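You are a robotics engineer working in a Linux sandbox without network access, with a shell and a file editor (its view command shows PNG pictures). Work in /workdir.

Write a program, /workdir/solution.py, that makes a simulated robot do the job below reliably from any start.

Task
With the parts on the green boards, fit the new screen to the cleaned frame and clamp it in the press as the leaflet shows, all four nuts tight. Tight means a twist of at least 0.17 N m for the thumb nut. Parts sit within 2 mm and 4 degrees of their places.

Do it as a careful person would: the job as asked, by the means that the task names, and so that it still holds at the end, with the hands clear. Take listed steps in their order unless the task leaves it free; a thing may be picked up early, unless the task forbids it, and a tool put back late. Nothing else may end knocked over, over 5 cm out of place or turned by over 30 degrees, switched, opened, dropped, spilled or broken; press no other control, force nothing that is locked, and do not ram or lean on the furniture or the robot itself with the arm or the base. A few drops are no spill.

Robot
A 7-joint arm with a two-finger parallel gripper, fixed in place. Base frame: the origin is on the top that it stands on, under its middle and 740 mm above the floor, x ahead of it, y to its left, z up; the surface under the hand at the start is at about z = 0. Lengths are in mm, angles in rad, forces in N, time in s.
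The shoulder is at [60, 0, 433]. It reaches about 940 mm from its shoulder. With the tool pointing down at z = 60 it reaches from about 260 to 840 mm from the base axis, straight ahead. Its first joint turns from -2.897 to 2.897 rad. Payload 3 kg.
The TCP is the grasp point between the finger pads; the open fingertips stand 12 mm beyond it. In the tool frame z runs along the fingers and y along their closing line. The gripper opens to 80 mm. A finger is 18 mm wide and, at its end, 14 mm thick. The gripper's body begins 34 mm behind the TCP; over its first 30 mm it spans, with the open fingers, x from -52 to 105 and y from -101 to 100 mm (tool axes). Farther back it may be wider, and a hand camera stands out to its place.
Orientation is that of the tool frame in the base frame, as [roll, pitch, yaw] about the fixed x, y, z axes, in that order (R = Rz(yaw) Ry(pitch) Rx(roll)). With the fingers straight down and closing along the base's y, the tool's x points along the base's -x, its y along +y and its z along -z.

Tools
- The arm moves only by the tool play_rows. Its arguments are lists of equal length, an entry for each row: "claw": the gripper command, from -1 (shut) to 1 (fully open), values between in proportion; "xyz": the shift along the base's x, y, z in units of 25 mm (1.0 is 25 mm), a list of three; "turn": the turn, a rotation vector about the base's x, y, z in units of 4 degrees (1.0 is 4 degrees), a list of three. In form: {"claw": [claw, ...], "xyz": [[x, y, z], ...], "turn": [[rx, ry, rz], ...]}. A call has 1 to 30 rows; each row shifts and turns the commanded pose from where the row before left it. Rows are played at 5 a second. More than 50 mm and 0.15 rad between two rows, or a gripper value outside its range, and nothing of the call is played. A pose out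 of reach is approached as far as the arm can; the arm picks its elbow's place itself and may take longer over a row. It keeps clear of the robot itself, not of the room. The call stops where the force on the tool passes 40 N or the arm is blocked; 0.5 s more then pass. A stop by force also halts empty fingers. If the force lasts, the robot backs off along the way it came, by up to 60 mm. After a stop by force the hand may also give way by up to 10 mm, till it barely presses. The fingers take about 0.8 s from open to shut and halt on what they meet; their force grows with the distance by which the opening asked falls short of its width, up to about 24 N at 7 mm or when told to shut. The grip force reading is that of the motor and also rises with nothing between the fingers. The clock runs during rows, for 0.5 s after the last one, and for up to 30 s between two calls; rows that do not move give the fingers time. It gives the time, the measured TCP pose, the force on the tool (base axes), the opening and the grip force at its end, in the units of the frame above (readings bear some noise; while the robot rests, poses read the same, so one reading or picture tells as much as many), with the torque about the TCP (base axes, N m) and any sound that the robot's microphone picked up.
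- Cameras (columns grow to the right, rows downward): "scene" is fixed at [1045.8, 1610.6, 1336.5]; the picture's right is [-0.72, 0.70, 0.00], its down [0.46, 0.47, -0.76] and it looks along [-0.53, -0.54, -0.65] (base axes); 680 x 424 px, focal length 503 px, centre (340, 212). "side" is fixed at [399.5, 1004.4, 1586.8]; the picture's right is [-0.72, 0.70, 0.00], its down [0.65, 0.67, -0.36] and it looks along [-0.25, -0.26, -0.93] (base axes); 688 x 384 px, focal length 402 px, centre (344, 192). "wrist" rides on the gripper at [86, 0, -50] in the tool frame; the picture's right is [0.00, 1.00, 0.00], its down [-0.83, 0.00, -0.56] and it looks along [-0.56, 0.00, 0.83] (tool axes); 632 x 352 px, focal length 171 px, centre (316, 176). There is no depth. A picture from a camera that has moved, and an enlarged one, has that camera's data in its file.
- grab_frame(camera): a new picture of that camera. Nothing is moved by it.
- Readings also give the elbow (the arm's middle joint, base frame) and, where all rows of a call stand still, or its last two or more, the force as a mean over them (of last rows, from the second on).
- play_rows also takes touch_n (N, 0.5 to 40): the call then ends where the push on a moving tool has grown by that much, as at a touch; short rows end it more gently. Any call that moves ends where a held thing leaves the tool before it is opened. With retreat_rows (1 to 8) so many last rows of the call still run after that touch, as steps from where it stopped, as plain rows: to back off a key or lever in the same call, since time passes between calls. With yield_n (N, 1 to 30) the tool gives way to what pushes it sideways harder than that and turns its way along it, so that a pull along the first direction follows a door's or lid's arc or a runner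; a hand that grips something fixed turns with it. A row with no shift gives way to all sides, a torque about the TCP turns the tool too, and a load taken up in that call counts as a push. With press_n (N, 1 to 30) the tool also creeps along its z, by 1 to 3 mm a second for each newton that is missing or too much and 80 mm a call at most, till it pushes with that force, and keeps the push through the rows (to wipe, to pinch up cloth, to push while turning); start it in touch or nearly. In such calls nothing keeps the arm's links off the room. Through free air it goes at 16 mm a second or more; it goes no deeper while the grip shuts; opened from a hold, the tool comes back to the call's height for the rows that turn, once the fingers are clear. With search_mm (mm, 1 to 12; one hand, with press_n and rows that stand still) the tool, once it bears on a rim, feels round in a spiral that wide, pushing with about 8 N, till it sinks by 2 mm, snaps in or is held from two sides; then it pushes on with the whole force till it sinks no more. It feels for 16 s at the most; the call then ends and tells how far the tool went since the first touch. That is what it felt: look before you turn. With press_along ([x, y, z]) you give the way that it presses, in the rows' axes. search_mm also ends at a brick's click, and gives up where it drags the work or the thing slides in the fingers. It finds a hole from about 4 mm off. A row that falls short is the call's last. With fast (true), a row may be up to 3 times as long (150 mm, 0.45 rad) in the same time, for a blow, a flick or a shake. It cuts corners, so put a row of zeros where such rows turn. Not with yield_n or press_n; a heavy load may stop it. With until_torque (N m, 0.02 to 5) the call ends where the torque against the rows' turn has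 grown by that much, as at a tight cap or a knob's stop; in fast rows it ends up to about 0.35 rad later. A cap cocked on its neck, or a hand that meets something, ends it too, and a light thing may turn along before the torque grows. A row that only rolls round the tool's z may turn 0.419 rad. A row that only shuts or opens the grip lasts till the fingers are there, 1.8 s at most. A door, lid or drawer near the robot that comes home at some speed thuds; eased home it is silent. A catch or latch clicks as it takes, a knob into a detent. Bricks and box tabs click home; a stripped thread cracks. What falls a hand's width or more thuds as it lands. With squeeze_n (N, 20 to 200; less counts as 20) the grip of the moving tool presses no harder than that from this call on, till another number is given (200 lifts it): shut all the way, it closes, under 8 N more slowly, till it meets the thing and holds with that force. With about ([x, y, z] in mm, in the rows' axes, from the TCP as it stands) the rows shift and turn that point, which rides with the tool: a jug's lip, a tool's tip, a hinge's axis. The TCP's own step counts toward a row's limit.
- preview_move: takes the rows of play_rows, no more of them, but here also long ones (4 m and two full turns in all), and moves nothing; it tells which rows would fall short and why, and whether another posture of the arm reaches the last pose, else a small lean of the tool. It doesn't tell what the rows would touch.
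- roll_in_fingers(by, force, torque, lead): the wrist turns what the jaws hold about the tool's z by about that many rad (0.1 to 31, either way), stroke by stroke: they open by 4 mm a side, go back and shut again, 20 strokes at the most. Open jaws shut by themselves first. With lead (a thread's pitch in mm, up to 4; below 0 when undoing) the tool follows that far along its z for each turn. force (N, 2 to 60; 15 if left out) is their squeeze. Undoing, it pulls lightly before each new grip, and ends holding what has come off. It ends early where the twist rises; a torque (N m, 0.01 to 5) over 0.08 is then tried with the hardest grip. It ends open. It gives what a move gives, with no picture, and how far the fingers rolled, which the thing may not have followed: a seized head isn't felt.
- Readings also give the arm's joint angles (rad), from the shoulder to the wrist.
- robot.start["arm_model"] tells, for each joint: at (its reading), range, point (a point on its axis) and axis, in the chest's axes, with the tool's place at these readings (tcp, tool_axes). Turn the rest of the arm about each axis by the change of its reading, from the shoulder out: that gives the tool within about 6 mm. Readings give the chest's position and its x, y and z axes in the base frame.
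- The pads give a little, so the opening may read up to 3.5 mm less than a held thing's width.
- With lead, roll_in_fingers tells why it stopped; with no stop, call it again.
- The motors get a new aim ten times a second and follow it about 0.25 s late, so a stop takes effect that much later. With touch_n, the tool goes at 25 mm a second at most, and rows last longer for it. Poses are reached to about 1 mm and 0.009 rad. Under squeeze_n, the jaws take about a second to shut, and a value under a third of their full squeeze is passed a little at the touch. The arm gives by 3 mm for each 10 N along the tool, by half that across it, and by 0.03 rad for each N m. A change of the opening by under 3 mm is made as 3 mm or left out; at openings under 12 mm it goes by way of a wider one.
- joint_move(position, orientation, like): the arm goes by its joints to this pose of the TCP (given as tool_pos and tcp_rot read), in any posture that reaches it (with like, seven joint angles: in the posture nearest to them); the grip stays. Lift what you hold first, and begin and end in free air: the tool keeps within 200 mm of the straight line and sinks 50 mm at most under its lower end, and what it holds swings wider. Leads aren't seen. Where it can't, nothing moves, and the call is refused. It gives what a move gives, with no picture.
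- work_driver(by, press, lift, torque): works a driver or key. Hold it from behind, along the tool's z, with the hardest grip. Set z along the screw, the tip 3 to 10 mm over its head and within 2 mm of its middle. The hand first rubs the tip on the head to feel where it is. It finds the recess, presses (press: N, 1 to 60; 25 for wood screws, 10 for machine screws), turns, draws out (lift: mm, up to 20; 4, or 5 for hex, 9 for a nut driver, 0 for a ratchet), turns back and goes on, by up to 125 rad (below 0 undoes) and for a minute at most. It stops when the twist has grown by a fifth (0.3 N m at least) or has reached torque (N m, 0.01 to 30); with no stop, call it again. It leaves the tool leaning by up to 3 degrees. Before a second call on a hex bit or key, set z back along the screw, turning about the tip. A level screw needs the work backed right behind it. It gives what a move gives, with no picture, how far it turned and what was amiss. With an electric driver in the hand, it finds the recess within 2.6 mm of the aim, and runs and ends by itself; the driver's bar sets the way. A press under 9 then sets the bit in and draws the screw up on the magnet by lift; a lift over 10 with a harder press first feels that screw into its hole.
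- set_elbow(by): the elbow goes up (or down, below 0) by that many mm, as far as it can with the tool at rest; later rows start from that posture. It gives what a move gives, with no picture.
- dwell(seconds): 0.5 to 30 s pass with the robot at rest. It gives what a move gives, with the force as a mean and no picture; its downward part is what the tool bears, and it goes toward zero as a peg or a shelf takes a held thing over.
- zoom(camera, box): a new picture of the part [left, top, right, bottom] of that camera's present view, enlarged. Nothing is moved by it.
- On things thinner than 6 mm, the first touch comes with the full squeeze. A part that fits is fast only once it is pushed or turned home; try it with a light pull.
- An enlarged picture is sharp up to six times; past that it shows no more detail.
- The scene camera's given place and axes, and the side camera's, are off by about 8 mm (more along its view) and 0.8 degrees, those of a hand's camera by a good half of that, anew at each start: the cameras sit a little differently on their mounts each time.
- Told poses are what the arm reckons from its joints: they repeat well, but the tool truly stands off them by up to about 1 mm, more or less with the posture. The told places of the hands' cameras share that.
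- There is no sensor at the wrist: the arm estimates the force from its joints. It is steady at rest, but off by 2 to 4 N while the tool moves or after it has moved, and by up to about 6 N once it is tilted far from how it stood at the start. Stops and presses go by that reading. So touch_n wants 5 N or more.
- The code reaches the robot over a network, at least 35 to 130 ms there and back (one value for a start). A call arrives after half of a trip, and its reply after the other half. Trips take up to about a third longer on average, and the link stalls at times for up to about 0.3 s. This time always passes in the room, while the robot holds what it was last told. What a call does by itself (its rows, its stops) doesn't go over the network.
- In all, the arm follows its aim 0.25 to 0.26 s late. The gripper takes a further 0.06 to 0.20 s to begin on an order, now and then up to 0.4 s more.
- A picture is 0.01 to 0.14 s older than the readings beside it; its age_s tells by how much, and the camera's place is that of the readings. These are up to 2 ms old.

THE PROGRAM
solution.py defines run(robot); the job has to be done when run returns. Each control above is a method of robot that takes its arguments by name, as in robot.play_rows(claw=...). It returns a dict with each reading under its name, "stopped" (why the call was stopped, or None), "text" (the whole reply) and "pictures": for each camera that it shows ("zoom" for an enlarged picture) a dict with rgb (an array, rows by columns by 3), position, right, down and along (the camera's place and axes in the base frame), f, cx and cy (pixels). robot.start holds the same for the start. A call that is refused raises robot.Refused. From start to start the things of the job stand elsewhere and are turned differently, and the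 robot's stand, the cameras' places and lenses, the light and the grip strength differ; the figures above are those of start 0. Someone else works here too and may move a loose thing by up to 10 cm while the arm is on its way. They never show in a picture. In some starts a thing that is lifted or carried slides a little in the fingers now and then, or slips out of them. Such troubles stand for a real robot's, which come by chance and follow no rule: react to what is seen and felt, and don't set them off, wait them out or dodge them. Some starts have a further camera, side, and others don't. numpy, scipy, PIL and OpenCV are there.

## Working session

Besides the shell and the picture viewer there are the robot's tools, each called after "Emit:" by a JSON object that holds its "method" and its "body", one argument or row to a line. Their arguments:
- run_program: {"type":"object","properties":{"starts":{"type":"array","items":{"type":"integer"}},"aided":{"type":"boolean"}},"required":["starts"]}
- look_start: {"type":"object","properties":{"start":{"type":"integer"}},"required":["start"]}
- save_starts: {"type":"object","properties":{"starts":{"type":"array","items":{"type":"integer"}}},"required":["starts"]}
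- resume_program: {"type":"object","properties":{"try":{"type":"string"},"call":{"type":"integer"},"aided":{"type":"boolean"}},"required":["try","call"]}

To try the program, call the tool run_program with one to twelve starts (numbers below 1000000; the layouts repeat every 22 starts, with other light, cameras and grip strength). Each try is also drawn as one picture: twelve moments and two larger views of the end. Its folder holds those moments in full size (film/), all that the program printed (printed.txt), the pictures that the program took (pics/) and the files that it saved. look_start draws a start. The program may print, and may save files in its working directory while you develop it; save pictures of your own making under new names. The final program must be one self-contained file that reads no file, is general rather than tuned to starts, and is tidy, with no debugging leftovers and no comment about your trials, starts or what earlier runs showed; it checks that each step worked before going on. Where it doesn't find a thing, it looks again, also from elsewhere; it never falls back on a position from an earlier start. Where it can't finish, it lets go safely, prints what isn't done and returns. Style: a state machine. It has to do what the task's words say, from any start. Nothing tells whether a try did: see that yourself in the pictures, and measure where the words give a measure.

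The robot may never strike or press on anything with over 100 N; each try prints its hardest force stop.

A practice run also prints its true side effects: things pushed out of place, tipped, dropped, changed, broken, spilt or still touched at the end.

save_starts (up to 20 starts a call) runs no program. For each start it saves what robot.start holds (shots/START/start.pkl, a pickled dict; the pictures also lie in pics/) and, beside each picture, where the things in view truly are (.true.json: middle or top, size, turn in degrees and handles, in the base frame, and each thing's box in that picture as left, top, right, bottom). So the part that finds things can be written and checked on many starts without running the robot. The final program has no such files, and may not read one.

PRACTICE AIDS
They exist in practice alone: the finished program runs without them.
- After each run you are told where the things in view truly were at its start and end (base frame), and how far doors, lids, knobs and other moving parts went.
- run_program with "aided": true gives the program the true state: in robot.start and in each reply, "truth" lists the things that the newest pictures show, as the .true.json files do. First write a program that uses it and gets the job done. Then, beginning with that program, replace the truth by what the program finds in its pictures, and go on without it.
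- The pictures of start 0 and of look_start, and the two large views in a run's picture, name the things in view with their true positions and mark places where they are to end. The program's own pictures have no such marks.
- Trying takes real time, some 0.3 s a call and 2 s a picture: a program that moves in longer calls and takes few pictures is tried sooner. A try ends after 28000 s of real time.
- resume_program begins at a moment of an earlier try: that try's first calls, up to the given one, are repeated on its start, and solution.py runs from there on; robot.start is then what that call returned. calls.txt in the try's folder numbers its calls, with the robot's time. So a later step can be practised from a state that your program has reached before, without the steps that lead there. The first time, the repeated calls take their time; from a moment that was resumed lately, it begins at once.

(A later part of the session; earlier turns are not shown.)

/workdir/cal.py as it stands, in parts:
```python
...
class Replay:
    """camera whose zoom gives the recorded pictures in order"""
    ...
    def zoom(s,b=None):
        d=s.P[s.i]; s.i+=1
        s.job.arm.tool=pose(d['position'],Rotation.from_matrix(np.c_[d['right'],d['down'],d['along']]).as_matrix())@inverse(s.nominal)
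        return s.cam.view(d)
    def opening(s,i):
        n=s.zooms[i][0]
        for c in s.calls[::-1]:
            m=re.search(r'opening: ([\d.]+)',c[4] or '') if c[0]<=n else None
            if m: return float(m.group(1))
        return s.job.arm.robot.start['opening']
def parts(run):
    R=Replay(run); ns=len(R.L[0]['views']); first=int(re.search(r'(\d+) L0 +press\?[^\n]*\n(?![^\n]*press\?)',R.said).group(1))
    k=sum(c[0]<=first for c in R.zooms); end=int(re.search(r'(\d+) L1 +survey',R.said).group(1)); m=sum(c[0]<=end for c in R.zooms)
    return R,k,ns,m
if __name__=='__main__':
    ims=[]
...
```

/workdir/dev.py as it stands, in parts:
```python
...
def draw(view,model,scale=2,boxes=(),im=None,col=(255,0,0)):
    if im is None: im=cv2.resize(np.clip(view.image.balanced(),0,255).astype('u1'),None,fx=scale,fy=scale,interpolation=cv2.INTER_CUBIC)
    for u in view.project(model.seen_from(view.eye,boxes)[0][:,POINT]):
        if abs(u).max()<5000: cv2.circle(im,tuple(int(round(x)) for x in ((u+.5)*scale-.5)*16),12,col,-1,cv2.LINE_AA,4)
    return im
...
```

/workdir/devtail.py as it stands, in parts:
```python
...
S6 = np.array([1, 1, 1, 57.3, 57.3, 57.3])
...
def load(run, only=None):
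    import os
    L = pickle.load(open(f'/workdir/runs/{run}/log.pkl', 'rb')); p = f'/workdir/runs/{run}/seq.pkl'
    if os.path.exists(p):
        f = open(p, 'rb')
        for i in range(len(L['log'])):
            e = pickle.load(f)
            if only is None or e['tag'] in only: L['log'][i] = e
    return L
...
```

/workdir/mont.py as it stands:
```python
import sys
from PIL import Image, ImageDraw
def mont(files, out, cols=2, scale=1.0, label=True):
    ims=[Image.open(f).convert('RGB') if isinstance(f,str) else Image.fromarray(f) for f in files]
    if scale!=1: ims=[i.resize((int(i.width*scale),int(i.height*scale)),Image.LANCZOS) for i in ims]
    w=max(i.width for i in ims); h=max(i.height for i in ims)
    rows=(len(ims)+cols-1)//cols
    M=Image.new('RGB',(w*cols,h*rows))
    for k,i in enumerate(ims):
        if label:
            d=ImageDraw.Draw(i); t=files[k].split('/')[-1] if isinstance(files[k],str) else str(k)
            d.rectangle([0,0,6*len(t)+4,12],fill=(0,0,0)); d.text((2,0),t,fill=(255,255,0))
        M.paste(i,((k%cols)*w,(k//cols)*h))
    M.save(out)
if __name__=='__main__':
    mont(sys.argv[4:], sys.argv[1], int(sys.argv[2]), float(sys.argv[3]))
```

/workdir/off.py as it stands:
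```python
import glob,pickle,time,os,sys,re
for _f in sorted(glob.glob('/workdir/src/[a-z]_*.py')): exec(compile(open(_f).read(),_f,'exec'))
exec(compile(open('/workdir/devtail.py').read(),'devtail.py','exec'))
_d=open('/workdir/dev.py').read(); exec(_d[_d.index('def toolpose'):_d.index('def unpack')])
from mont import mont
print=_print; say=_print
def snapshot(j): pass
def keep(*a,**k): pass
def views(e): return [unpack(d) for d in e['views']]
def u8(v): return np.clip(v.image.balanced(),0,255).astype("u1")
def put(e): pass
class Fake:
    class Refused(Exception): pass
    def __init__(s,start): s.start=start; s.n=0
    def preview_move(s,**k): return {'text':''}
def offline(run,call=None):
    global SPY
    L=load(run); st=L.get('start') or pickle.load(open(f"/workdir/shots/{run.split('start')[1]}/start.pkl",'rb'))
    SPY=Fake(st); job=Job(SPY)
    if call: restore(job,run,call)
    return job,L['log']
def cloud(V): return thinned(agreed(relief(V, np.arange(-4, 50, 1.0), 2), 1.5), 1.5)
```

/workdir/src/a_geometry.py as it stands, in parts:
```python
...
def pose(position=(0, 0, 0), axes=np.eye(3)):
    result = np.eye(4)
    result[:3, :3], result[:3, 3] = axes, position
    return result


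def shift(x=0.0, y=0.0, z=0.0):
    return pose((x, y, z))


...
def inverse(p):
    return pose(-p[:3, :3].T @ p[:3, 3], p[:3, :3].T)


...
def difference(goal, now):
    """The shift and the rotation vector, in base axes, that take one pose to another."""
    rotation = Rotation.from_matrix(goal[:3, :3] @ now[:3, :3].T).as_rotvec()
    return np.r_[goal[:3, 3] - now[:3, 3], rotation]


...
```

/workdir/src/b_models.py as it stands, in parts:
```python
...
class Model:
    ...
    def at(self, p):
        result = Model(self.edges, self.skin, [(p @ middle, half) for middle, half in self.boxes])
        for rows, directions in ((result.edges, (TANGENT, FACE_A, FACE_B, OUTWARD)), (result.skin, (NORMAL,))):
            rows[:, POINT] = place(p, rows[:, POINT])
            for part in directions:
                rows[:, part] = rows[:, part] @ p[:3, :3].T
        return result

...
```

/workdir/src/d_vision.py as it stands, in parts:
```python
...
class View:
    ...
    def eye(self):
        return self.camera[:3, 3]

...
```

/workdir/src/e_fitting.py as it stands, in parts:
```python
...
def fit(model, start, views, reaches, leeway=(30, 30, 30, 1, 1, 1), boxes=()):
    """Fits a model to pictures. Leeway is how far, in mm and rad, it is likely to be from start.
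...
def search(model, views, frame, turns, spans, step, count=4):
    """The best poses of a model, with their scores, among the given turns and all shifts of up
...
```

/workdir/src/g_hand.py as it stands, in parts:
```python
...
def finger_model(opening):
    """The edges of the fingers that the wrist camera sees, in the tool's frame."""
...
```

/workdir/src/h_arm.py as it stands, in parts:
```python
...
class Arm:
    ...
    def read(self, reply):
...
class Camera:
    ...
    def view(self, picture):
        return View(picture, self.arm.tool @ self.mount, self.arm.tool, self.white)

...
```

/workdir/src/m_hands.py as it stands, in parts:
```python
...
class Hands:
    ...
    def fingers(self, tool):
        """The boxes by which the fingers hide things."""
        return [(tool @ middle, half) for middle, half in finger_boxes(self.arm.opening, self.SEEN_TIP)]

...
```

```bash
cd /workdir && cat > q.py <<'E'
exec(open('off.py').read())
L=load('049_start71',())
for c in L['calls']:
    if 513<=c[0]<=520: print(c[:4]); print('   ',(c[4] or '').replace('\n',' | ')[:420])
E
python3 q.py; cat src/k_*.py
```

```text
(513, 'play_rows', {'touch_n': 8}, 7)
    t: 883.5 | tool_pos: [517.4, 170.2, 38.9] | tcp_rot: [-3.14, 0.004, -2.356] | ft_force: [2.7, -2.4, -0.4] | ft_torque: [0.11, 0.17, 0.09] | opening: 56.0 | finger_force: 21.2 | joint angles: [0.382, 0.719, -0.012, 2.299, 0.068, 0.119, -0.48] | elbow: [311.1, 100.0, 616.0] | joints allow a turn about the tool's z of: [3.316, -4.014] | chest position: [0.1, 0.0, 433.1] | chest axes: [[1.0, 0.0, 0.0], [0.0, 1.0, 0.0], [
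(514, 'zoom', {'camera': 'wrist', 'box': [43.12645001888279, 0.0, 560.2018617795013, 287.99136857553435]}, 0)
    1.22 times; it has an f, cx and cy of its own
(515, 'play_rows', {}, 1)
    t: 884.7 | tool_pos: [517.7, 169.8, 35.3] | tcp_rot: [-3.138, -0.005, -2.356] | ft_force: [2.3, -2.1, -0.2] | ft_torque: [0.03, 0.14, 0.08] | opening: 56.0 | finger_force: 20.9 | joint angles: [0.389, 0.73, -0.019, 2.288, 0.066, 0.127, -0.476] | elbow: [312.1, 102.1, 613.9] | joints allow a turn about the tool's z of: [3.316, -4.014] | chest position: [0.1, 0.0, 433.1] | chest axes: [[1.0, 0.0, 0.0], [0.0, 1.0, 0.0],
(516, 'play_rows', {}, 1)
    t: 885.5 | tool_pos: [518.0, 169.7, 34.2] | tcp_rot: [-3.138, -0.005, -2.356] | ft_force: [2.7, -2.1, 0.2] | ft_torque: [0.03, 0.15, 0.09] | opening: 56.0 | finger_force: 21.0 | joint angles: [0.387, 0.733, -0.019, 2.286, 0.066, 0.126, -0.476] | elbow: [313.1, 101.9, 613.0] | joints allow a turn about the tool's z of: [3.316, -4.014] | chest position: [0.1, 0.0, 433.1] | chest axes: [[1.0, 0.0, 0.0], [0.0, 1.0, 0.0],
(517, 'play_rows', {}, 1)
    t: 886.7 | tool_pos: [516.5, 169.6, 33.9] | tcp_rot: [-3.138, -0.012, -2.356] | ft_force: [3.2, -1.9, 0.6] | ft_torque: [0.07, 0.16, 0.04] | opening: 45.8 | finger_force: 0.1 | joint angles: [0.394, 0.733, -0.024, 2.288, 0.065, 0.133, -0.473] | elbow: [311.9, 102.9, 613.2] | joints allow a turn about the tool's z of: [3.316, -4.014] | chest position: [0.1, 0.0, 433.1] | chest axes: [[1.0, 0.0001, 0.0], [-0.0001, 1.0,
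(518, 'play_rows', {}, 3)
    t: 887.3 | tool_pos: [516.4, 169.5, 37.0] | tcp_rot: [-3.138, -0.014, -2.356] | ft_force: [3.0, -0.8, 0.5] | ft_torque: [-0.08, 0.15, -0.08] | opening: 0.0 | finger_force: 15.6 | joint angles: [0.396, 0.723, -0.026, 2.292, 0.065, 0.138, -0.471] | elbow: [311.0, 103.1, 614.9] | joints allow a turn about the tool's z of: [3.316, -4.014] | chest position: [0.1, 0.0, 433.1] | chest axes: [[1.0, 0.0, 0.0], [0.0, 1.0, 0.0]
(519, 'play_rows', {}, 1)
    t: 888.1 | tool_pos: [517.0, 169.7, 33.0] | tcp_rot: [-3.138, -0.012, -2.356] | ft_force: [-1.1, -1.9, 9.1] | ft_torque: [-0.02, 0.04, 0.06] | opening: 0.0 | finger_force: 14.8 | joint angles: [0.394, 0.737, -0.024, 2.286, 0.065, 0.131, -0.471] | elbow: [313.0, 103.0, 612.0] | joints allow a turn about the tool's z of: [3.316, -4.014] | chest position: [-0.0, 0.0, 433.1] | chest axes: [[1.0, 0.0, 0.0001], [0.0, 1.0, 
(520, 'play_rows', {}, 2)
    t: 889.1 | tool_pos: [516.5, 169.3, 50.2] | tcp_rot: [-3.138, -0.014, -2.356] | ft_force: [0.6, -2.3, -0.3] | ft_torque: [0.23, 0.1, -0.12] | opening: 0.0 | finger_force: 15.3 | joint angles: [0.398, 0.684, -0.028, 2.311, 0.061, 0.157, -0.469] | elbow: [304.0, 100.0, 626.0] | joints allow a turn about the tool's z of: [3.316, -4.014] | chest position: [0.1, 0.0, 433.1] | chest axes: [[1.0, 0.0, 0.0], [0.0, 1.0, 0.0],


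# ----------------------------------------------------------------------------------------------
# Grips: how a part may be held so that it can be both taken up and set down.
# ----------------------------------------------------------------------------------------------

PLAY = 1.8


class Grip:
    """A way to hold a part: hold is the tool's pose in the part's frame, and gap is how far from
    the part the open fingers are."""

    def __init__(self, part, hold, width, gap, cost):
        self.part, self.hold, self.width, self.gap, self.cost = part, hold, width, gap, cost

    def load(self):
        """The part's box in the tool's frame."""
        return [self.part.box(inverse(self.hold))]

    def coaxial(self):
        return self.hold[2, 2] < -0.999 and np.hypot(*self.hold[:2, 3]) < 0.5

    def fingers(self, gap=None):
        """The room that the fingers take as they shut on the part from a gap away, or let it go."""
        shut, opened = finger_boxes(self.width + 1), finger_boxes(self.width + 2 * (gap or self.gap))
        return [(pose((a + b)[:3, 3] / 2), half + abs(a - b)[:3, 3] / 2) for (a, half), (b, _) in zip(shut, opened)]


def pad_places(part, breadth, pitch):
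    """Places of the TCP beside a face of a part, for a hand pitched against it, with their costs.
    A round part touches along a line, which has to lie well inside the pads."""
    bottom, top = part.body[2:]
    half, margin = (0.5, 2) if part.round else (breadth / 2, 0)
    face = grid(np.linspace(-half, half, 41), np.linspace(bottom, top, 21))[..., [0, 2, 1]].reshape(-1, 3)
    face = place(turn(Y, -180 - pitch), face)
    wanted = min(2 * half, 18) * min(part.bite - margin, top - bottom) / (2 * half * (top - bottom))
    offsets = (0, 10, -10, 20, -20, 32, -32) if half > 40 else (0, 2, -2, 4, -4, 6.5, -6.5)
    for offset in face[:, 0].mean() + np.array(offsets):
        beside = face[abs(face[:, 0] - offset) <= 9 - margin / 2]
        for bite in part.bite * np.array([0.6, 0.8, 1, 1.25, 1.6]):
            depth = beside[:, 2].min(initial=1e3) + bite - TIP
            covered = beside[(beside[:, 2] < depth + TIP - margin) & (beside[:, 2] > depth - 6.5)]
            share = len(covered) / len(face) / wanted
            if share > (0.5 if part.round else 0.25):
                aside = abs(covered[:, 0].mean() - face[:, 0].mean()) / (15 if half > 40 else 3)
                cost = 2.5 * abs(np.log(share)) + 0.5 * abs(np.log(bite / part.bite)) + aside
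                yield (offset, 0, depth), cost + abs(covered[:, 0].mean() - offset) / 6


def grips(part, where):
    """All ways to hold a part from above."""
    found = []
    yaws = (0, 180) if part.large else (0, 90, 180, 270)
    if part.round:
        yaws = heading(where[2, :2]) + np.arange(0, 360, 15)
    places = {}
    for yaw in yaws:
        faced = where @ turn(Z, yaw)
        roll, plumb = abs(90 - angle(faced[:3, 1], Z)), np.degrees(np.arctan2(faced[2, 0], faced[2, 2]))
        breadth, width = part.body[:2] if round(yaw) % 180 == 0 else part.body[1::-1]
        pitches = (0, 8, -8, 16, -16, 26, -26, 35, -35, 44, -44, 52, -52)[:13 if part.round else 7 if part.large else 9]
        for pitch in pitches if abs(plumb) < 12 else np.arange(-180, 180, 7.5):
            lean = wrap(pitch - plumb)
            if roll < 28 and -42 < lean < 56:
                if (breadth, pitch) not in places:
                    places[breadth, pitch] = list(pad_places(part, breadth, pitch))
                for position, cost in places[breadth, pitch]:
                    hold = tool_down(yaw, pitch) @ shift(*position)
                    cost += (abs(lean) + 2 * roll) / 25
                    if part is not PLATE or lowest(hold, finger_boxes(width)) > PLATE.floor + 0.5:
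                        found += [Grip(part, hold, width, 4, cost), Grip(part, hold, width, 2, cost + 1)]
    return found


def rough_grips(part, where):
    """Ways to seize a small level part askew, so that it turns as the fingers shut."""
    found = []
    if part.folds and not part.large and tilt(where) < 12:
        yaws = [yaw for yaw in range(0, 360, 15) if yaw % 90 and (part is not STOP or abs(wrap(yaw, 90)) < 20
                                                                  or abs(wrap(yaw, 180)) > 55)]
        for pitch in (0, 16, -16, 26, -26):
            for yaw, (position, cost) in itertools.product(yaws, pad_places(part, min(part.body[:2]), pitch)):
                width = np.ptp(place(turn(Z, -yaw), part.points)[:, 1])
                cost += 4 + abs(wrap(yaw, 90)) / 20 + abs(pitch) / 25
                found.append(Grip(part, tool_down(yaw, pitch) @ shift(*position), width, 2, cost))
    return found


def side_grips(part, where):
    """Ways to hold a small part that lies on its side by its top and its bottom, to carry it as it lies."""
    found = []
    if not part.large and not part.tiny and abs(tilt(where) - 90) < 25:
        bottom, top = part.body[2] if part is STOP else part.low[2], part.body[3]
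        tips = shift(*place(where, (0, 0, (bottom + top) / 2)) - 0.1 * part.body[0] * Z)
        for yaw, pitch, aside in itertools.product((90, -90), (0, 16, -16, 30, -30), (0, 3, -3, 6, -6)):
            tool = tips @ tool_down(heading(where[:3, 2]) + yaw, pitch) @ shift(aside, 0, -TIP)
            cost = 4 + abs(pitch) / 25 + abs(aside) / 3
            found += [Grip(part, inverse(where) @ tool, top - bottom, gap, cost - gap / 2) for gap in (4, 2)]
    return found


def crowding(tool, boxes, points, margin):
    """How much points get in the way of boxes of the tool's frame."""
    local = place(inverse(tool), points[points[:, 2] > lowest(tool, boxes) - margin])
    return np.clip(1 - distance_to(local, boxes) / margin, 0, 2).sum()


class Berth:
    """Where a part is to be set down: the poses that will do with their costs, the level on which
    the fingers would land, the points that they must keep clear of, how far the part may drop, and
    how far the hand may lean."""

    def __init__(self, poses, floor, points, drop, lean):
        self.poses, self.floor, self.drop, self.lean = poses, floor, drop, lean
        self.points = near(points, poses[0][1][:3, 3], 75)


def attitudes(grip, where):
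    """How a held part may be let go on the bench: the tilt at which it comes to rest, how far it
    has to topple for that, and its turn."""
    part, axis = grip.part, grip.hold[:3, 1]
    if abs(axis[2]) > 0.7:
        return [(90, 0, pose(axes=where[:3, :3]))]
    side = np.sign(np.cross(Z, where[:3, 2]) @ where[:3, :3] @ axis + 1e-9)
    rests = part.rests[1:] if part is STOP and tilt(where) > 20 else part.rests
    steepest = {0: 45 if part.tiny else 18, 50: 0, 90: 9 if part.tiny else 18}
    return [(rest, beyond, turn(axis, side * (rest + beyond))) for rest in rests for beyond in range(0, steepest[rest] + 1, 9)
            if rest + beyond <= tilt(where) + 4 * (not beyond)] or [(0, 0, np.eye(4))]


class Planner:
    """Chooses grips."""

    def __init__(self, scout):
        self.scout, self.chain = scout, scout.arm.chain
        self.stretches = {}

    def stretch(self, tool):
        """How awkward it is for the arm to come down to about a pose; inf if it can't."""
        key = tuple(np.round(np.r_[tool[:3, 3] / 15, 30 * tool[:3, 0], 30 * tool[:3, 2]]))
        if key not in self.stretches:
            low = self.chain.solve(tool)
            high = None if low is None else self.chain.solve(shift(z=50) @ tool)
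            wrist = np.inf if high is None else max(abs(low[4]), abs(high[4]))
            self.stretches[key] = 2 * max(wrist - 1, 0) + self.chain.twist_cost(tool) / 2
        return self.stretches[key]

    def strain(self, tool, points):
        """How awkward a pose is for the hand's body and for the arm; inf if it can't be taken."""
        if lowest(tool, HAND_BOXES) < 7 or self.stretch(tool) == np.inf:
            return np.inf
        tall = near(self.scout.tall, tool[:3, 3], 330)
        room = clearance(shift(z=30) @ tool, HAND_BOXES, tall, 16)
        if room < 8 or clearance(tool, HAND_BOXES, tall, 6) < 6:
            return np.inf
        crowded = crowding(tool, HAND_BOXES, points, 6)
        return np.inf if crowded > 12 else crowded / 4 + (16 - room) / 6 + self.stretch(tool)

    def shortfall(self, grip, tool, berth):
        """How far above its berth a part is when the fingers can go no lower."""
        fingers = grip.fingers(PLAY)
        least = max(berth.floor + 0.3 - lowest(tool, fingers), 0)
        for rise in np.arange(least, berth.drop + 0.01, 0.5):
            if clearance(shift(z=rise) @ tool, fingers, berth.points, 0.3) >= 0.3:
                return rise
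        return np.inf

    def choose(self, options, where, points, berths, barred=()):
        """The best of some grips on a part amid points, and the pose in which to set it down; None if
        there is none. berths gives the berth for a grip. Tool poses like the barred ones are avoided."""
        if not options:
            return None
        part = options[0].part
        bottom = place(where, part.points)[:, 2].min()
        floor = max(bottom, 0) + 0.6 if bottom < 8 else bottom - 2
        points = near(points, where[:3, 3], 160)
        points = points[(distance_to(points, [part.box(where)]) > 2.5) & (points[:, 2] > min(bottom, 5) + 2)]
        solid_points = near(self.scout.press_points(), where[:3, 3], 160)
        close, solid_close = (near(cloud, where[:3, 3], 75) for cloud in (points, solid_points))
        best, choice, known = np.inf, None, {}
        for grip in sorted(options, key=lambda grip: grip.cost):
            if grip.cost >= best:
                break
            tool, fingers = where @ grip.hold, grip.fingers()
            if lowest(tool, fingers) < floor or clearance(tool, fingers, solid_close, 0.3) < 0.3:
                continue
            cost = grip.cost + min(crowding(tool, fingers, close, 1.5) / 4, 8)
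            cost += 3 * sum(abs(tool[:3, 1] @ other[:3, 1]) > 0.9 for other in barred)
            cost += 3 * sum(abs(difference(tool, other)[3:]).max() < 0.1 for other in barred)
            cost += self.strain(tool, np.vstack([points, solid_points])) if cost < best else 0
            eye = place(tool @ shift(z=-25), self.scout.camera.mount[:3, 3])
            berth = berths(grip) if cost < best and self.scout.in_sight(where[:3, 3], eye, 5) else None
            for extra, goal in berth.poses if berth else ():
                key = np.round(goal @ grip.hold, 2).tobytes() + bytes([int(grip.width)])
                if key not in known and cost + extra < best:
                    known[key] = self.awkwardness(grip, goal @ grip.hold, berth)
                if cost + extra + known.get(key, np.inf) < best:
                    best, choice = cost + extra + known[key], (grip, goal)
        if choice: say('plan', part.name, 'cost %.1f' % best, 'w', choice[0].width, 'gap', choice[0].gap, choice[0].hold[:3, 3], 'lean %.0f %.0f' % tuple(angle((w @ choice[0].hold)[:3, 2], -Z) for w in (where, choice[1])))  #D
        return choice

    def resting(self, grip, where, points):
        """The pose in which the shut fingers rest on a part and on nothing else, upright if there is room."""
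        sides = (np.arange(-size, size + 1) / 2 for size in grip.part.body[:2])
        face = place(where, grid(*sides, grip.part.high[2]).reshape(-1, 3))
        leaning = where @ grip.hold
        plumb = shift(*place(leaning, (0, 0, TIP))) @ tool_down(heading(leaning[:3, 1]) - 90)
        solid_points, points = (near(cloud, where[:3, 3], 160) for cloud in (self.scout.press_points(), points))
        points = points[distance_to(points, [grip.part.box(where)]) > 2.5]
        options = []
        for tool, x, y in itertools.product((plumb, leaning), (0, 6, -6), (0, 10, -10)):
            cost = 3 * (tool is leaning) + np.hypot(x, y) / 6
            local = place(inverse(tool @ shift(x, y)), face)
            under = local[(abs(local[:, :2]) < (9, 14)).all(1), 2]
            tool = tool @ shift(x, y, under.min(initial=50) - TIP)
            cost += 100 * (len(under) < 16) + 50 * (clearance(tool, finger_boxes(0), solid_points, 1) < 1)
            cost += crowding(tool, finger_boxes(0), points, 1) / 4 + self.strain(tool, np.vstack([points, solid_points]))
            options.append((cost, tool))
        return min(options, key=lambda option: option[0])[1]

    def rightings(self, spot):
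        """For each way that a part on its side may point at a spot, how awkward it is to lean the hand over it."""
        points = near(np.vstack([self.scout.low, self.scout.press_points()]), spot[:3, 3], 160)
        return {yaw: min(2 * self.strain(spot @ shift(z=16) @ tool_down(yaw, 45), points), 10) for yaw in range(0, 360, 45)}

    def bench_berths(self, where, spot):
        """For each grip, a berth on the bench in which a part that lies anyhow is as nearly upright as
        may be. One that stays on its side has to lie so that the hand can lean over to right it."""
        rightings = self.rightings(spot)

        def berth(grip):
            part, poses = grip.part, []
            for rest, beyond, attitude in attitudes(grip, where):
                attitude = turn(Z, -heading(attitude[:3, 2]) if rest else 0) @ attitude
                landed = shift(z=-place(attitude, part.points)[:, 2].min()) @ attitude
                poses += [(rest / 4 + beyond / 8 + (rightings[yaw] if rest else 0), spot @ turn(Z, yaw) @ landed)
                          for yaw in range(0, 360, 180 if part.large else 45)]
            poses.sort(key=lambda option: option[0])
            return Berth(poses, spot[2, 3] + 0.3, np.zeros((0, 3)), 4 if part.tiny else 1.5, 60)

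        return berth

    def twister(self, where):
        """An upright grip on a nut that is on its stud, with the wrist wound back for a stroke."""
        yaw = heading(where[:3, 3] - self.chain.shoulder) + 105 - heading(where[:3, 0])
        return Grip(NUT, tool_down(yaw) @ shift(z=NUT.bite - NUT.body[3] - TIP), NUT.body[1], 4, 0)

    def awkwardness(self, grip, tool, berth):
        lean = angle(tool[:3, 2], -Z)
        rise = self.shortfall(grip, tool, berth) if lean < berth.lean else np.inf
        if rise == np.inf:
            return rise
        points = np.vstack([near(self.scout.low, tool[:3, 3], 160), berth.points])
        return lean / 15 + 2 * rise / max(berth.drop, 1) + self.strain(shift(z=rise) @ tool, points)
```

```bash
cd /workdir && cat > q.py <<'E'
exec(open('cal.py').read().split("if __name__")[0])
runs=sorted(d.split('/')[-1] for d in glob.glob('runs/04[5-9]_start*') if os.path.exists(d+'/log.pkl'))
for run in runs:
    try:
        R=Replay(run); S=load(run,())['snaps']
        if not S or R.zooms[0][0]>2: continue
    except Exception as x: print(run,x); continue
    cam=R.cam; fingers=finger_model(80); view=R.zoom(); view.camera,view.tool=cam.mount,np.eye(4)
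    front = pose((9, 0, 0), np.c_[Y, Z, X]); res=[]
    t=time.time()
    for dx in (-15,-9,-3,3,9,15):
        fr=shift(x=dx)@front
        sc,w=search(fingers.at(inverse(front)), [view], fr, [np.eye(4)], (14, 18, 3), 1.0)[0]
        w2,sh=fit(fingers,w@inverse(front),[view],(2,1.5,1,0.7,0.5),(30,30,30,.005,.005,.005))
        res.append('%.2f/%.2f%s'%(sc,sh,str(np.round(-w2[:3,3]).astype(int)).replace(' ',',')))
    print(run,difference(S[0]['mount'],R.nominal)*S6,' '.join(res),'%.1f'%(time.time()-t))
E
python3 q.py
```

```text
048_start20 [ 3.6 -1.8  3.9 -0.3 -0.1 -0.1] 0.94/0.27[11,-2,-2] 1.11/0.38[7,1,1] 1.13/0.72[,3,-2,,4] 0.72/0.32[0,1,5] 0.59/0.28[-12,,13,,16] 0.61/0.29[-12,,13,,15] 0.7
048_start21 [ 2.2 -3.4 -0.3  0.5  0.2 -0.3] 0.87/0.20[12,-2,-4] 1.06/0.42[,6,-6,-2] 1.16/0.74[,2,-3,,0] 0.90/0.72[,2,-3,,0] 0.56/0.17[-12,,,6,,12] 0.64/0.21[-15,-14,,13] 0.9
048_start30 [-7.1  5.2  5.6  0.5 -0.0  0.0] 0.63/0.15[13,,3,-8] 0.82/0.21[,7,,6,-5] 0.99/0.27[-1,10,,1] 1.18/0.75[-7,,5,,5] 1.16/0.75[-7,,5,,5] 0.64/0.11[-17,,-8,,18] 0.9
048_start39 [ 0.4  4.5 -1.1  0.0  0.3  0.1] 0.90/0.31[12,,7,-9] 1.02/0.21[,6,,8,-3] 1.15/0.77[,1,,4,-1] 1.09/0.77[,1,,4,-1] 0.66/0.32[-6,,0,,2] 0.59/0.24[-15,,14,,12] 0.7
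048_start46 [-1.4 -6.4 -4.8 -0.2 -0.4  0.1] 0.79/0.13[,12,,-3,-11] 0.99/0.28[,6,-7,-6] 1.08/0.71[-2,-6,-5] 1.22/0.71[-2,-6,-5] 0.83/0.40[-5,-4,-2] 0.78/0.20[-15,-14,,,7] 0.8
048_start47 [-4.1 -1.2 -0.3  0.7 -0.2 -0.2] 0.67/0.22[,14,,-5,-12] 0.87/0.26[,6,,0,-6] 1.09/0.37[-1,-4,-2] 1.24/0.52[-4,-1,-1] 1.03/0.50[-4,-1,-1] 0.73/0.17[-13,,,5,,,6] 0.7
048_start49 [-3.3 -1.7 -1.7  0.5  0.2  0.1] 0.75/0.18[12,-8,-7] 0.91/0.26[,5,-2,-4] 1.08/0.35[,0,-5,-3] 1.20/0.73[-3,-2,-1] 0.96/0.38[-5,-1,,0] 0.84/0.27[-12,,-8,,,6] 0.9
048_start56 [ 1.7 -4.6  2.8 -0.0 -0.0  0.3] 0.89/0.16[,16,-10,,-2] 1.11/0.34[,5,-3,,1] 1.21/0.64[,2,-5,,3] 0.94/0.64[,2,-5,,3] 0.74/0.21[-13,,,5,,11] 0.76/0.16[-13,-14,,14] 0.8
048_start57 [-3.9 -2.7  3.4  0.5 -0.3  0.2] 0.75/0.25[12,-8,-4] 0.89/0.28[,5,-2,-2] 1.04/0.39[-1,-6,,1] 1.06/0.76[-4,-4,,3] 0.85/0.23[-6,-2,,6] 0.59/0.22[-17,,11,,18] 0.9
048_start58 [ 4.2 -0.4 -0.5 -0.2 -0.1  0.6] 0.94/0.24[12,-2,-4] 1.11/0.44[,8,-4,-3] 1.20/0.80[,4,-1,-1] 0.81/0.36[1,1,1] 0.52/0.22[-6,,5,,6] 0.52/0.17[-18,,12,,16] 0.7
048_start59 [-1.4 -0.9 -5.1 -0.9  0.4 -0.4] 0.81/0.25[,12,,-3,-10] 0.95/0.25[,6,,1,-8] 1.17/0.59[-1,,1,-4] 1.19/0.59[-1,,1,-5] 0.85/0.25[-9,-5,,3] 0.79/0.23[-12,,-7,,,6] 0.8
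048_start63 [ 2.4  3.5  1.1  0.1 -0.5  0.1] 0.84/0.29[12,,5,-4] 1.03/0.44[,6,,6,-2] 1.06/0.69[2,3,0] 0.88/0.68[2,3,0] 0.61/0.26[-9,10,,9] 0.63/0.23[-15,,-8,,13] 0.8
049_start20 [ 3.6 -1.8  3.8 -0.3 -0.1 -0.0] 0.94/0.27[11,-2,-2] 1.11/0.39[7,1,1] 1.13/0.72[,3,-2,,4] 0.72/0.33[0,1,5] 0.59/0.28[-12,,13,,16] 0.61/0.29[-12,,13,,15] 0.8
049_start30 [-7.1  5.0  5.5  0.5 -0.0 -0.0] 0.63/0.15[13,,3,-8] 0.82/0.21[,7,,6,-5] 0.99/0.27[-1,10,,1] 1.18/0.75[-7,,5,,5] 1.16/0.75[-7,,5,,5] 0.64/0.12[-17,,-8,,18] 0.9
049_start43 [ 2.5 -2.2 -2.1  0.1 -0.1 -0.0] 0.86/0.29[12,-1,-7] 1.08/0.36[,6,,0,-4] 1.18/0.78[,2,-2,-2] 0.95/0.42[,1,-1,-2] 0.80/0.19[-9,,5,,7] 0.78/0.17[-12,,,7,,,9] 0.9
049_start56 [ 1.7 -4.6  2.7 -0.0 -0.0  0.3] 0.89/0.16[,16,-10,,-2] 1.11/0.34[,5,-3,,1] 1.21/0.65[,2,-5,,3] 0.94/0.65[,2,-5,,3] 0.74/0.22[-13,,,5,,11] 0.76/0.18[-13,-14,,14] 0.7
049_start61 [ 4.4  1.1 -0.3  0.3  0.3  0.6] 0.98/0.36[12,,4,-5] 1.15/0.76[5,0,0] 1.18/0.76[5,0,0] 0.60/0.23[-2,12,,3] 0.68/0.20[-10,,,9,,11] 0.72/0.20[-17,,14,,13] 0.8
049_start68 [ 6.5 -1.1 -7.3 -0.2 -0.1 -0.2] 1.05/0.38[,12,,,3,-10] 1.18/0.66[,6,,0,-7] 1.19/0.64[,6,,0,-7] 0.69/0.32[-1,,0,-1] 0.71/0.12[-11,,15,,,8] 0.73/0.18[-14,,12,,,9] 0.7
049_start69 [ 9.0  0.3 -4.8 -0.0  0.6 -0.3] 1.05/0.44[11,,0,-5] 1.20/0.74[10,,1,-4] 0.86/0.41[,6,-2,-2] 0.68/0.11[,-4,-12,,10] 0.72/0.20[,-9,-11,,10] 0.70/0.15[-12,-12,,12] 0.7
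049_start71 [-0.3  3.6 -3.9 -0.1  0.4 -0.3] 0.82/0.10[12,,7,-8] 1.03/0.31[,5,,8,-6] 1.22/0.77[,0,,4,-3] 1.21/0.77[,0,,4,-3] 0.80/0.22[-8,-2,,2] 0.66/0.24[-16,,-7,,10] 0.8
049_start79 [-2.5 -3.6 -2.7 -0.2  0.6 -0.0] 0.87/0.24[13,,1,-7] 0.97/0.27[,5,,2,-6] 1.14/0.36[,1,-1,-4] 1.26/0.77[-2,-3,-2] 0.71/0.37[-5,-5,,0] 0.81/0.21[-17,,,7,,12] 0.9
049_start80 [-6.0 -2.1  5.4  0.6  0.1  0.0] 0.78/0.24[,16,-14,-10] 0.72/0.19[,5,-1,,0] 0.95/0.28[0,2,2] 1.12/0.70[-6,-3,,6] 1.11/0.70[-6,-3,,6] 0.89/0.26[-14,,-8,,12] 0.9
049_start81 [-4.8 -1.9 -1.1  0.4 -0.3  0.1] 0.78/0.23[,17,-14,-13] 0.83/0.13[,8,-7,-6] 0.97/0.29[-1,-6,-4] 1.17/0.67[-5,-3,-1] 1.12/0.66[-5,-3,-1] 0.52/0.16[-17,,11,,11] 0.9
049_start85 [ 0.1  1.4 -1.6  0.5 -0.7  0.3] 0.77/0.18[13,-6,-9] 0.86/0.32[,6,-4,-8] 1.03/0.48[-1,,1,-2] 0.98/0.47[-1,,1,-2] 0.91/0.52[-4,-2,,0] 0.64/0.19[-18,-11,,12] 0.9
```

```bash
cd /workdir && cat > q.py <<'E'
exec(open('cal.py').read().split("if __name__")[0])
run='049_start85'
R,k,ns,m=parts(run); cam=R.cam; fingers=finger_model(80); view=R.zoom(); view.camera,view.tool=cam.mount,np.eye(4)
R.i=m+3; v2=R.zoom(); v2.camera,v2.tool=cam.mount,np.eye(4); f2=finger_model(R.opening(m+3))
front = pose((9, 0, 0), np.c_[Y, Z, X]); ims=[]
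for V,F in ((view,fingers),(v2,f2)):
  res=[]
  for dx in np.arange(-12,12.1,2):
    fr=shift(x=dx)@front
    sc,w=search(F.at(inverse(front)), [V], fr, [np.eye(4)], (14, 18, 0), 1.0)[0]
    w2,sh=fit(F,w@inverse(front),[V],(2,1.5,1,0.7,0.5),(30,30,30,.005,.005,.005))
    res.append((sh,sc,w2)); print('%.2f %.2f'%(sc,sh),-w2[:3,3],difference(w2,np.eye(4))[3:]*57.3)
  w=max(res,key=lambda r:r[0])[2]
  ims.append(cv2.resize(u8(V),(1264,704))); ims.append(cv2.resize(draw(V,F.at(w),2),(1264,704)))
mont(ims,'v/a.png',2,0.8,label=False)
E
python3 q.py
```

```text
0.77 0.18 [13.0 -6.3 -9.2] [ 0.0 -0.0 -0.0]
0.81 0.15 [10.5 -7.3 -7.6] [-0.0  0.0  0.0]
0.78 0.26 [ 7.2 -4.9 -8.6] [ 0.0  0.0 -0.0]
0.86 0.32 [ 6.1 -4.2 -7.7] [ 0.0  0.0 -0.0]
0.94 0.36 [ 3.0 -2.0 -5.2] [ 0.0 -0.0 -0.0]
0.97 0.36 [ 3.0 -2.0 -5.2] [ 0.0 -0.0 -0.0]
1.01 0.48 [-0.7  0.5 -2.4] [-0.0 -0.0  0.0]
1.01 0.48 [-0.7  0.5 -2.4] [-0.0 -0.0  0.0]
0.98 0.53 [-4.3 -1.8  0.5] [-0.0 -0.1  0.0]
0.90 0.52 [-4.3 -1.8  0.5] [-0.0 -0.1  0.0]
0.67 0.40 [-7.6  0.6  3.2] [-0.0 -0.0  0.0]
0.54 0.31 [-10.8   2.9   5.7] [-0.1 -0.0  0.1]
0.61 0.21 [-11.8  -6.7   6.7] [-0.0 -0.0  0.0]
0.95 0.22 [11.6 -2.0 -5.1] [ 0.1  0.0 -0.0]
0.94 0.19 [10.6 -2.3 -4.5] [ 0.1  0.1 -0.0]
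0.85 0.33 [10.4 -2.3 -7.0] [-0.0 -0.0  0.0]
0.85 0.21 [ 5.3 -5.9 -4.4] [ 0.0  0.0 -0.0]
0.92 0.34 [ 2.4 -4.7 -3.0] [-0.0 -0.1  0.0]
0.98 0.30 [ 3.1 -4.5 -5.3] [-0.1  0.0  0.0]
0.99 0.54 [-3.1 -2.2 -0.3] [-0.0 -0.0  0.0]
1.09 0.79 [-4.1 -1.8  0.3] [-0.1 -0.0  0.0]
1.13 0.79 [-4.1 -1.8  0.3] [-0.1 -0.0  0.0]
1.04 0.79 [-4.1 -1.8  0.3] [-0.1 -0.0  0.0]
0.86 0.59 [-4.4 -1.7  0.4] [-0.1  0.0  0.0]
0.75 0.37 [-10.3   0.5   5.3] [ 0.0 -0.1  0.0]
0.67 0.35 [-11.1   0.8   6.0] [ 0.0 -0.1  0.0]
```

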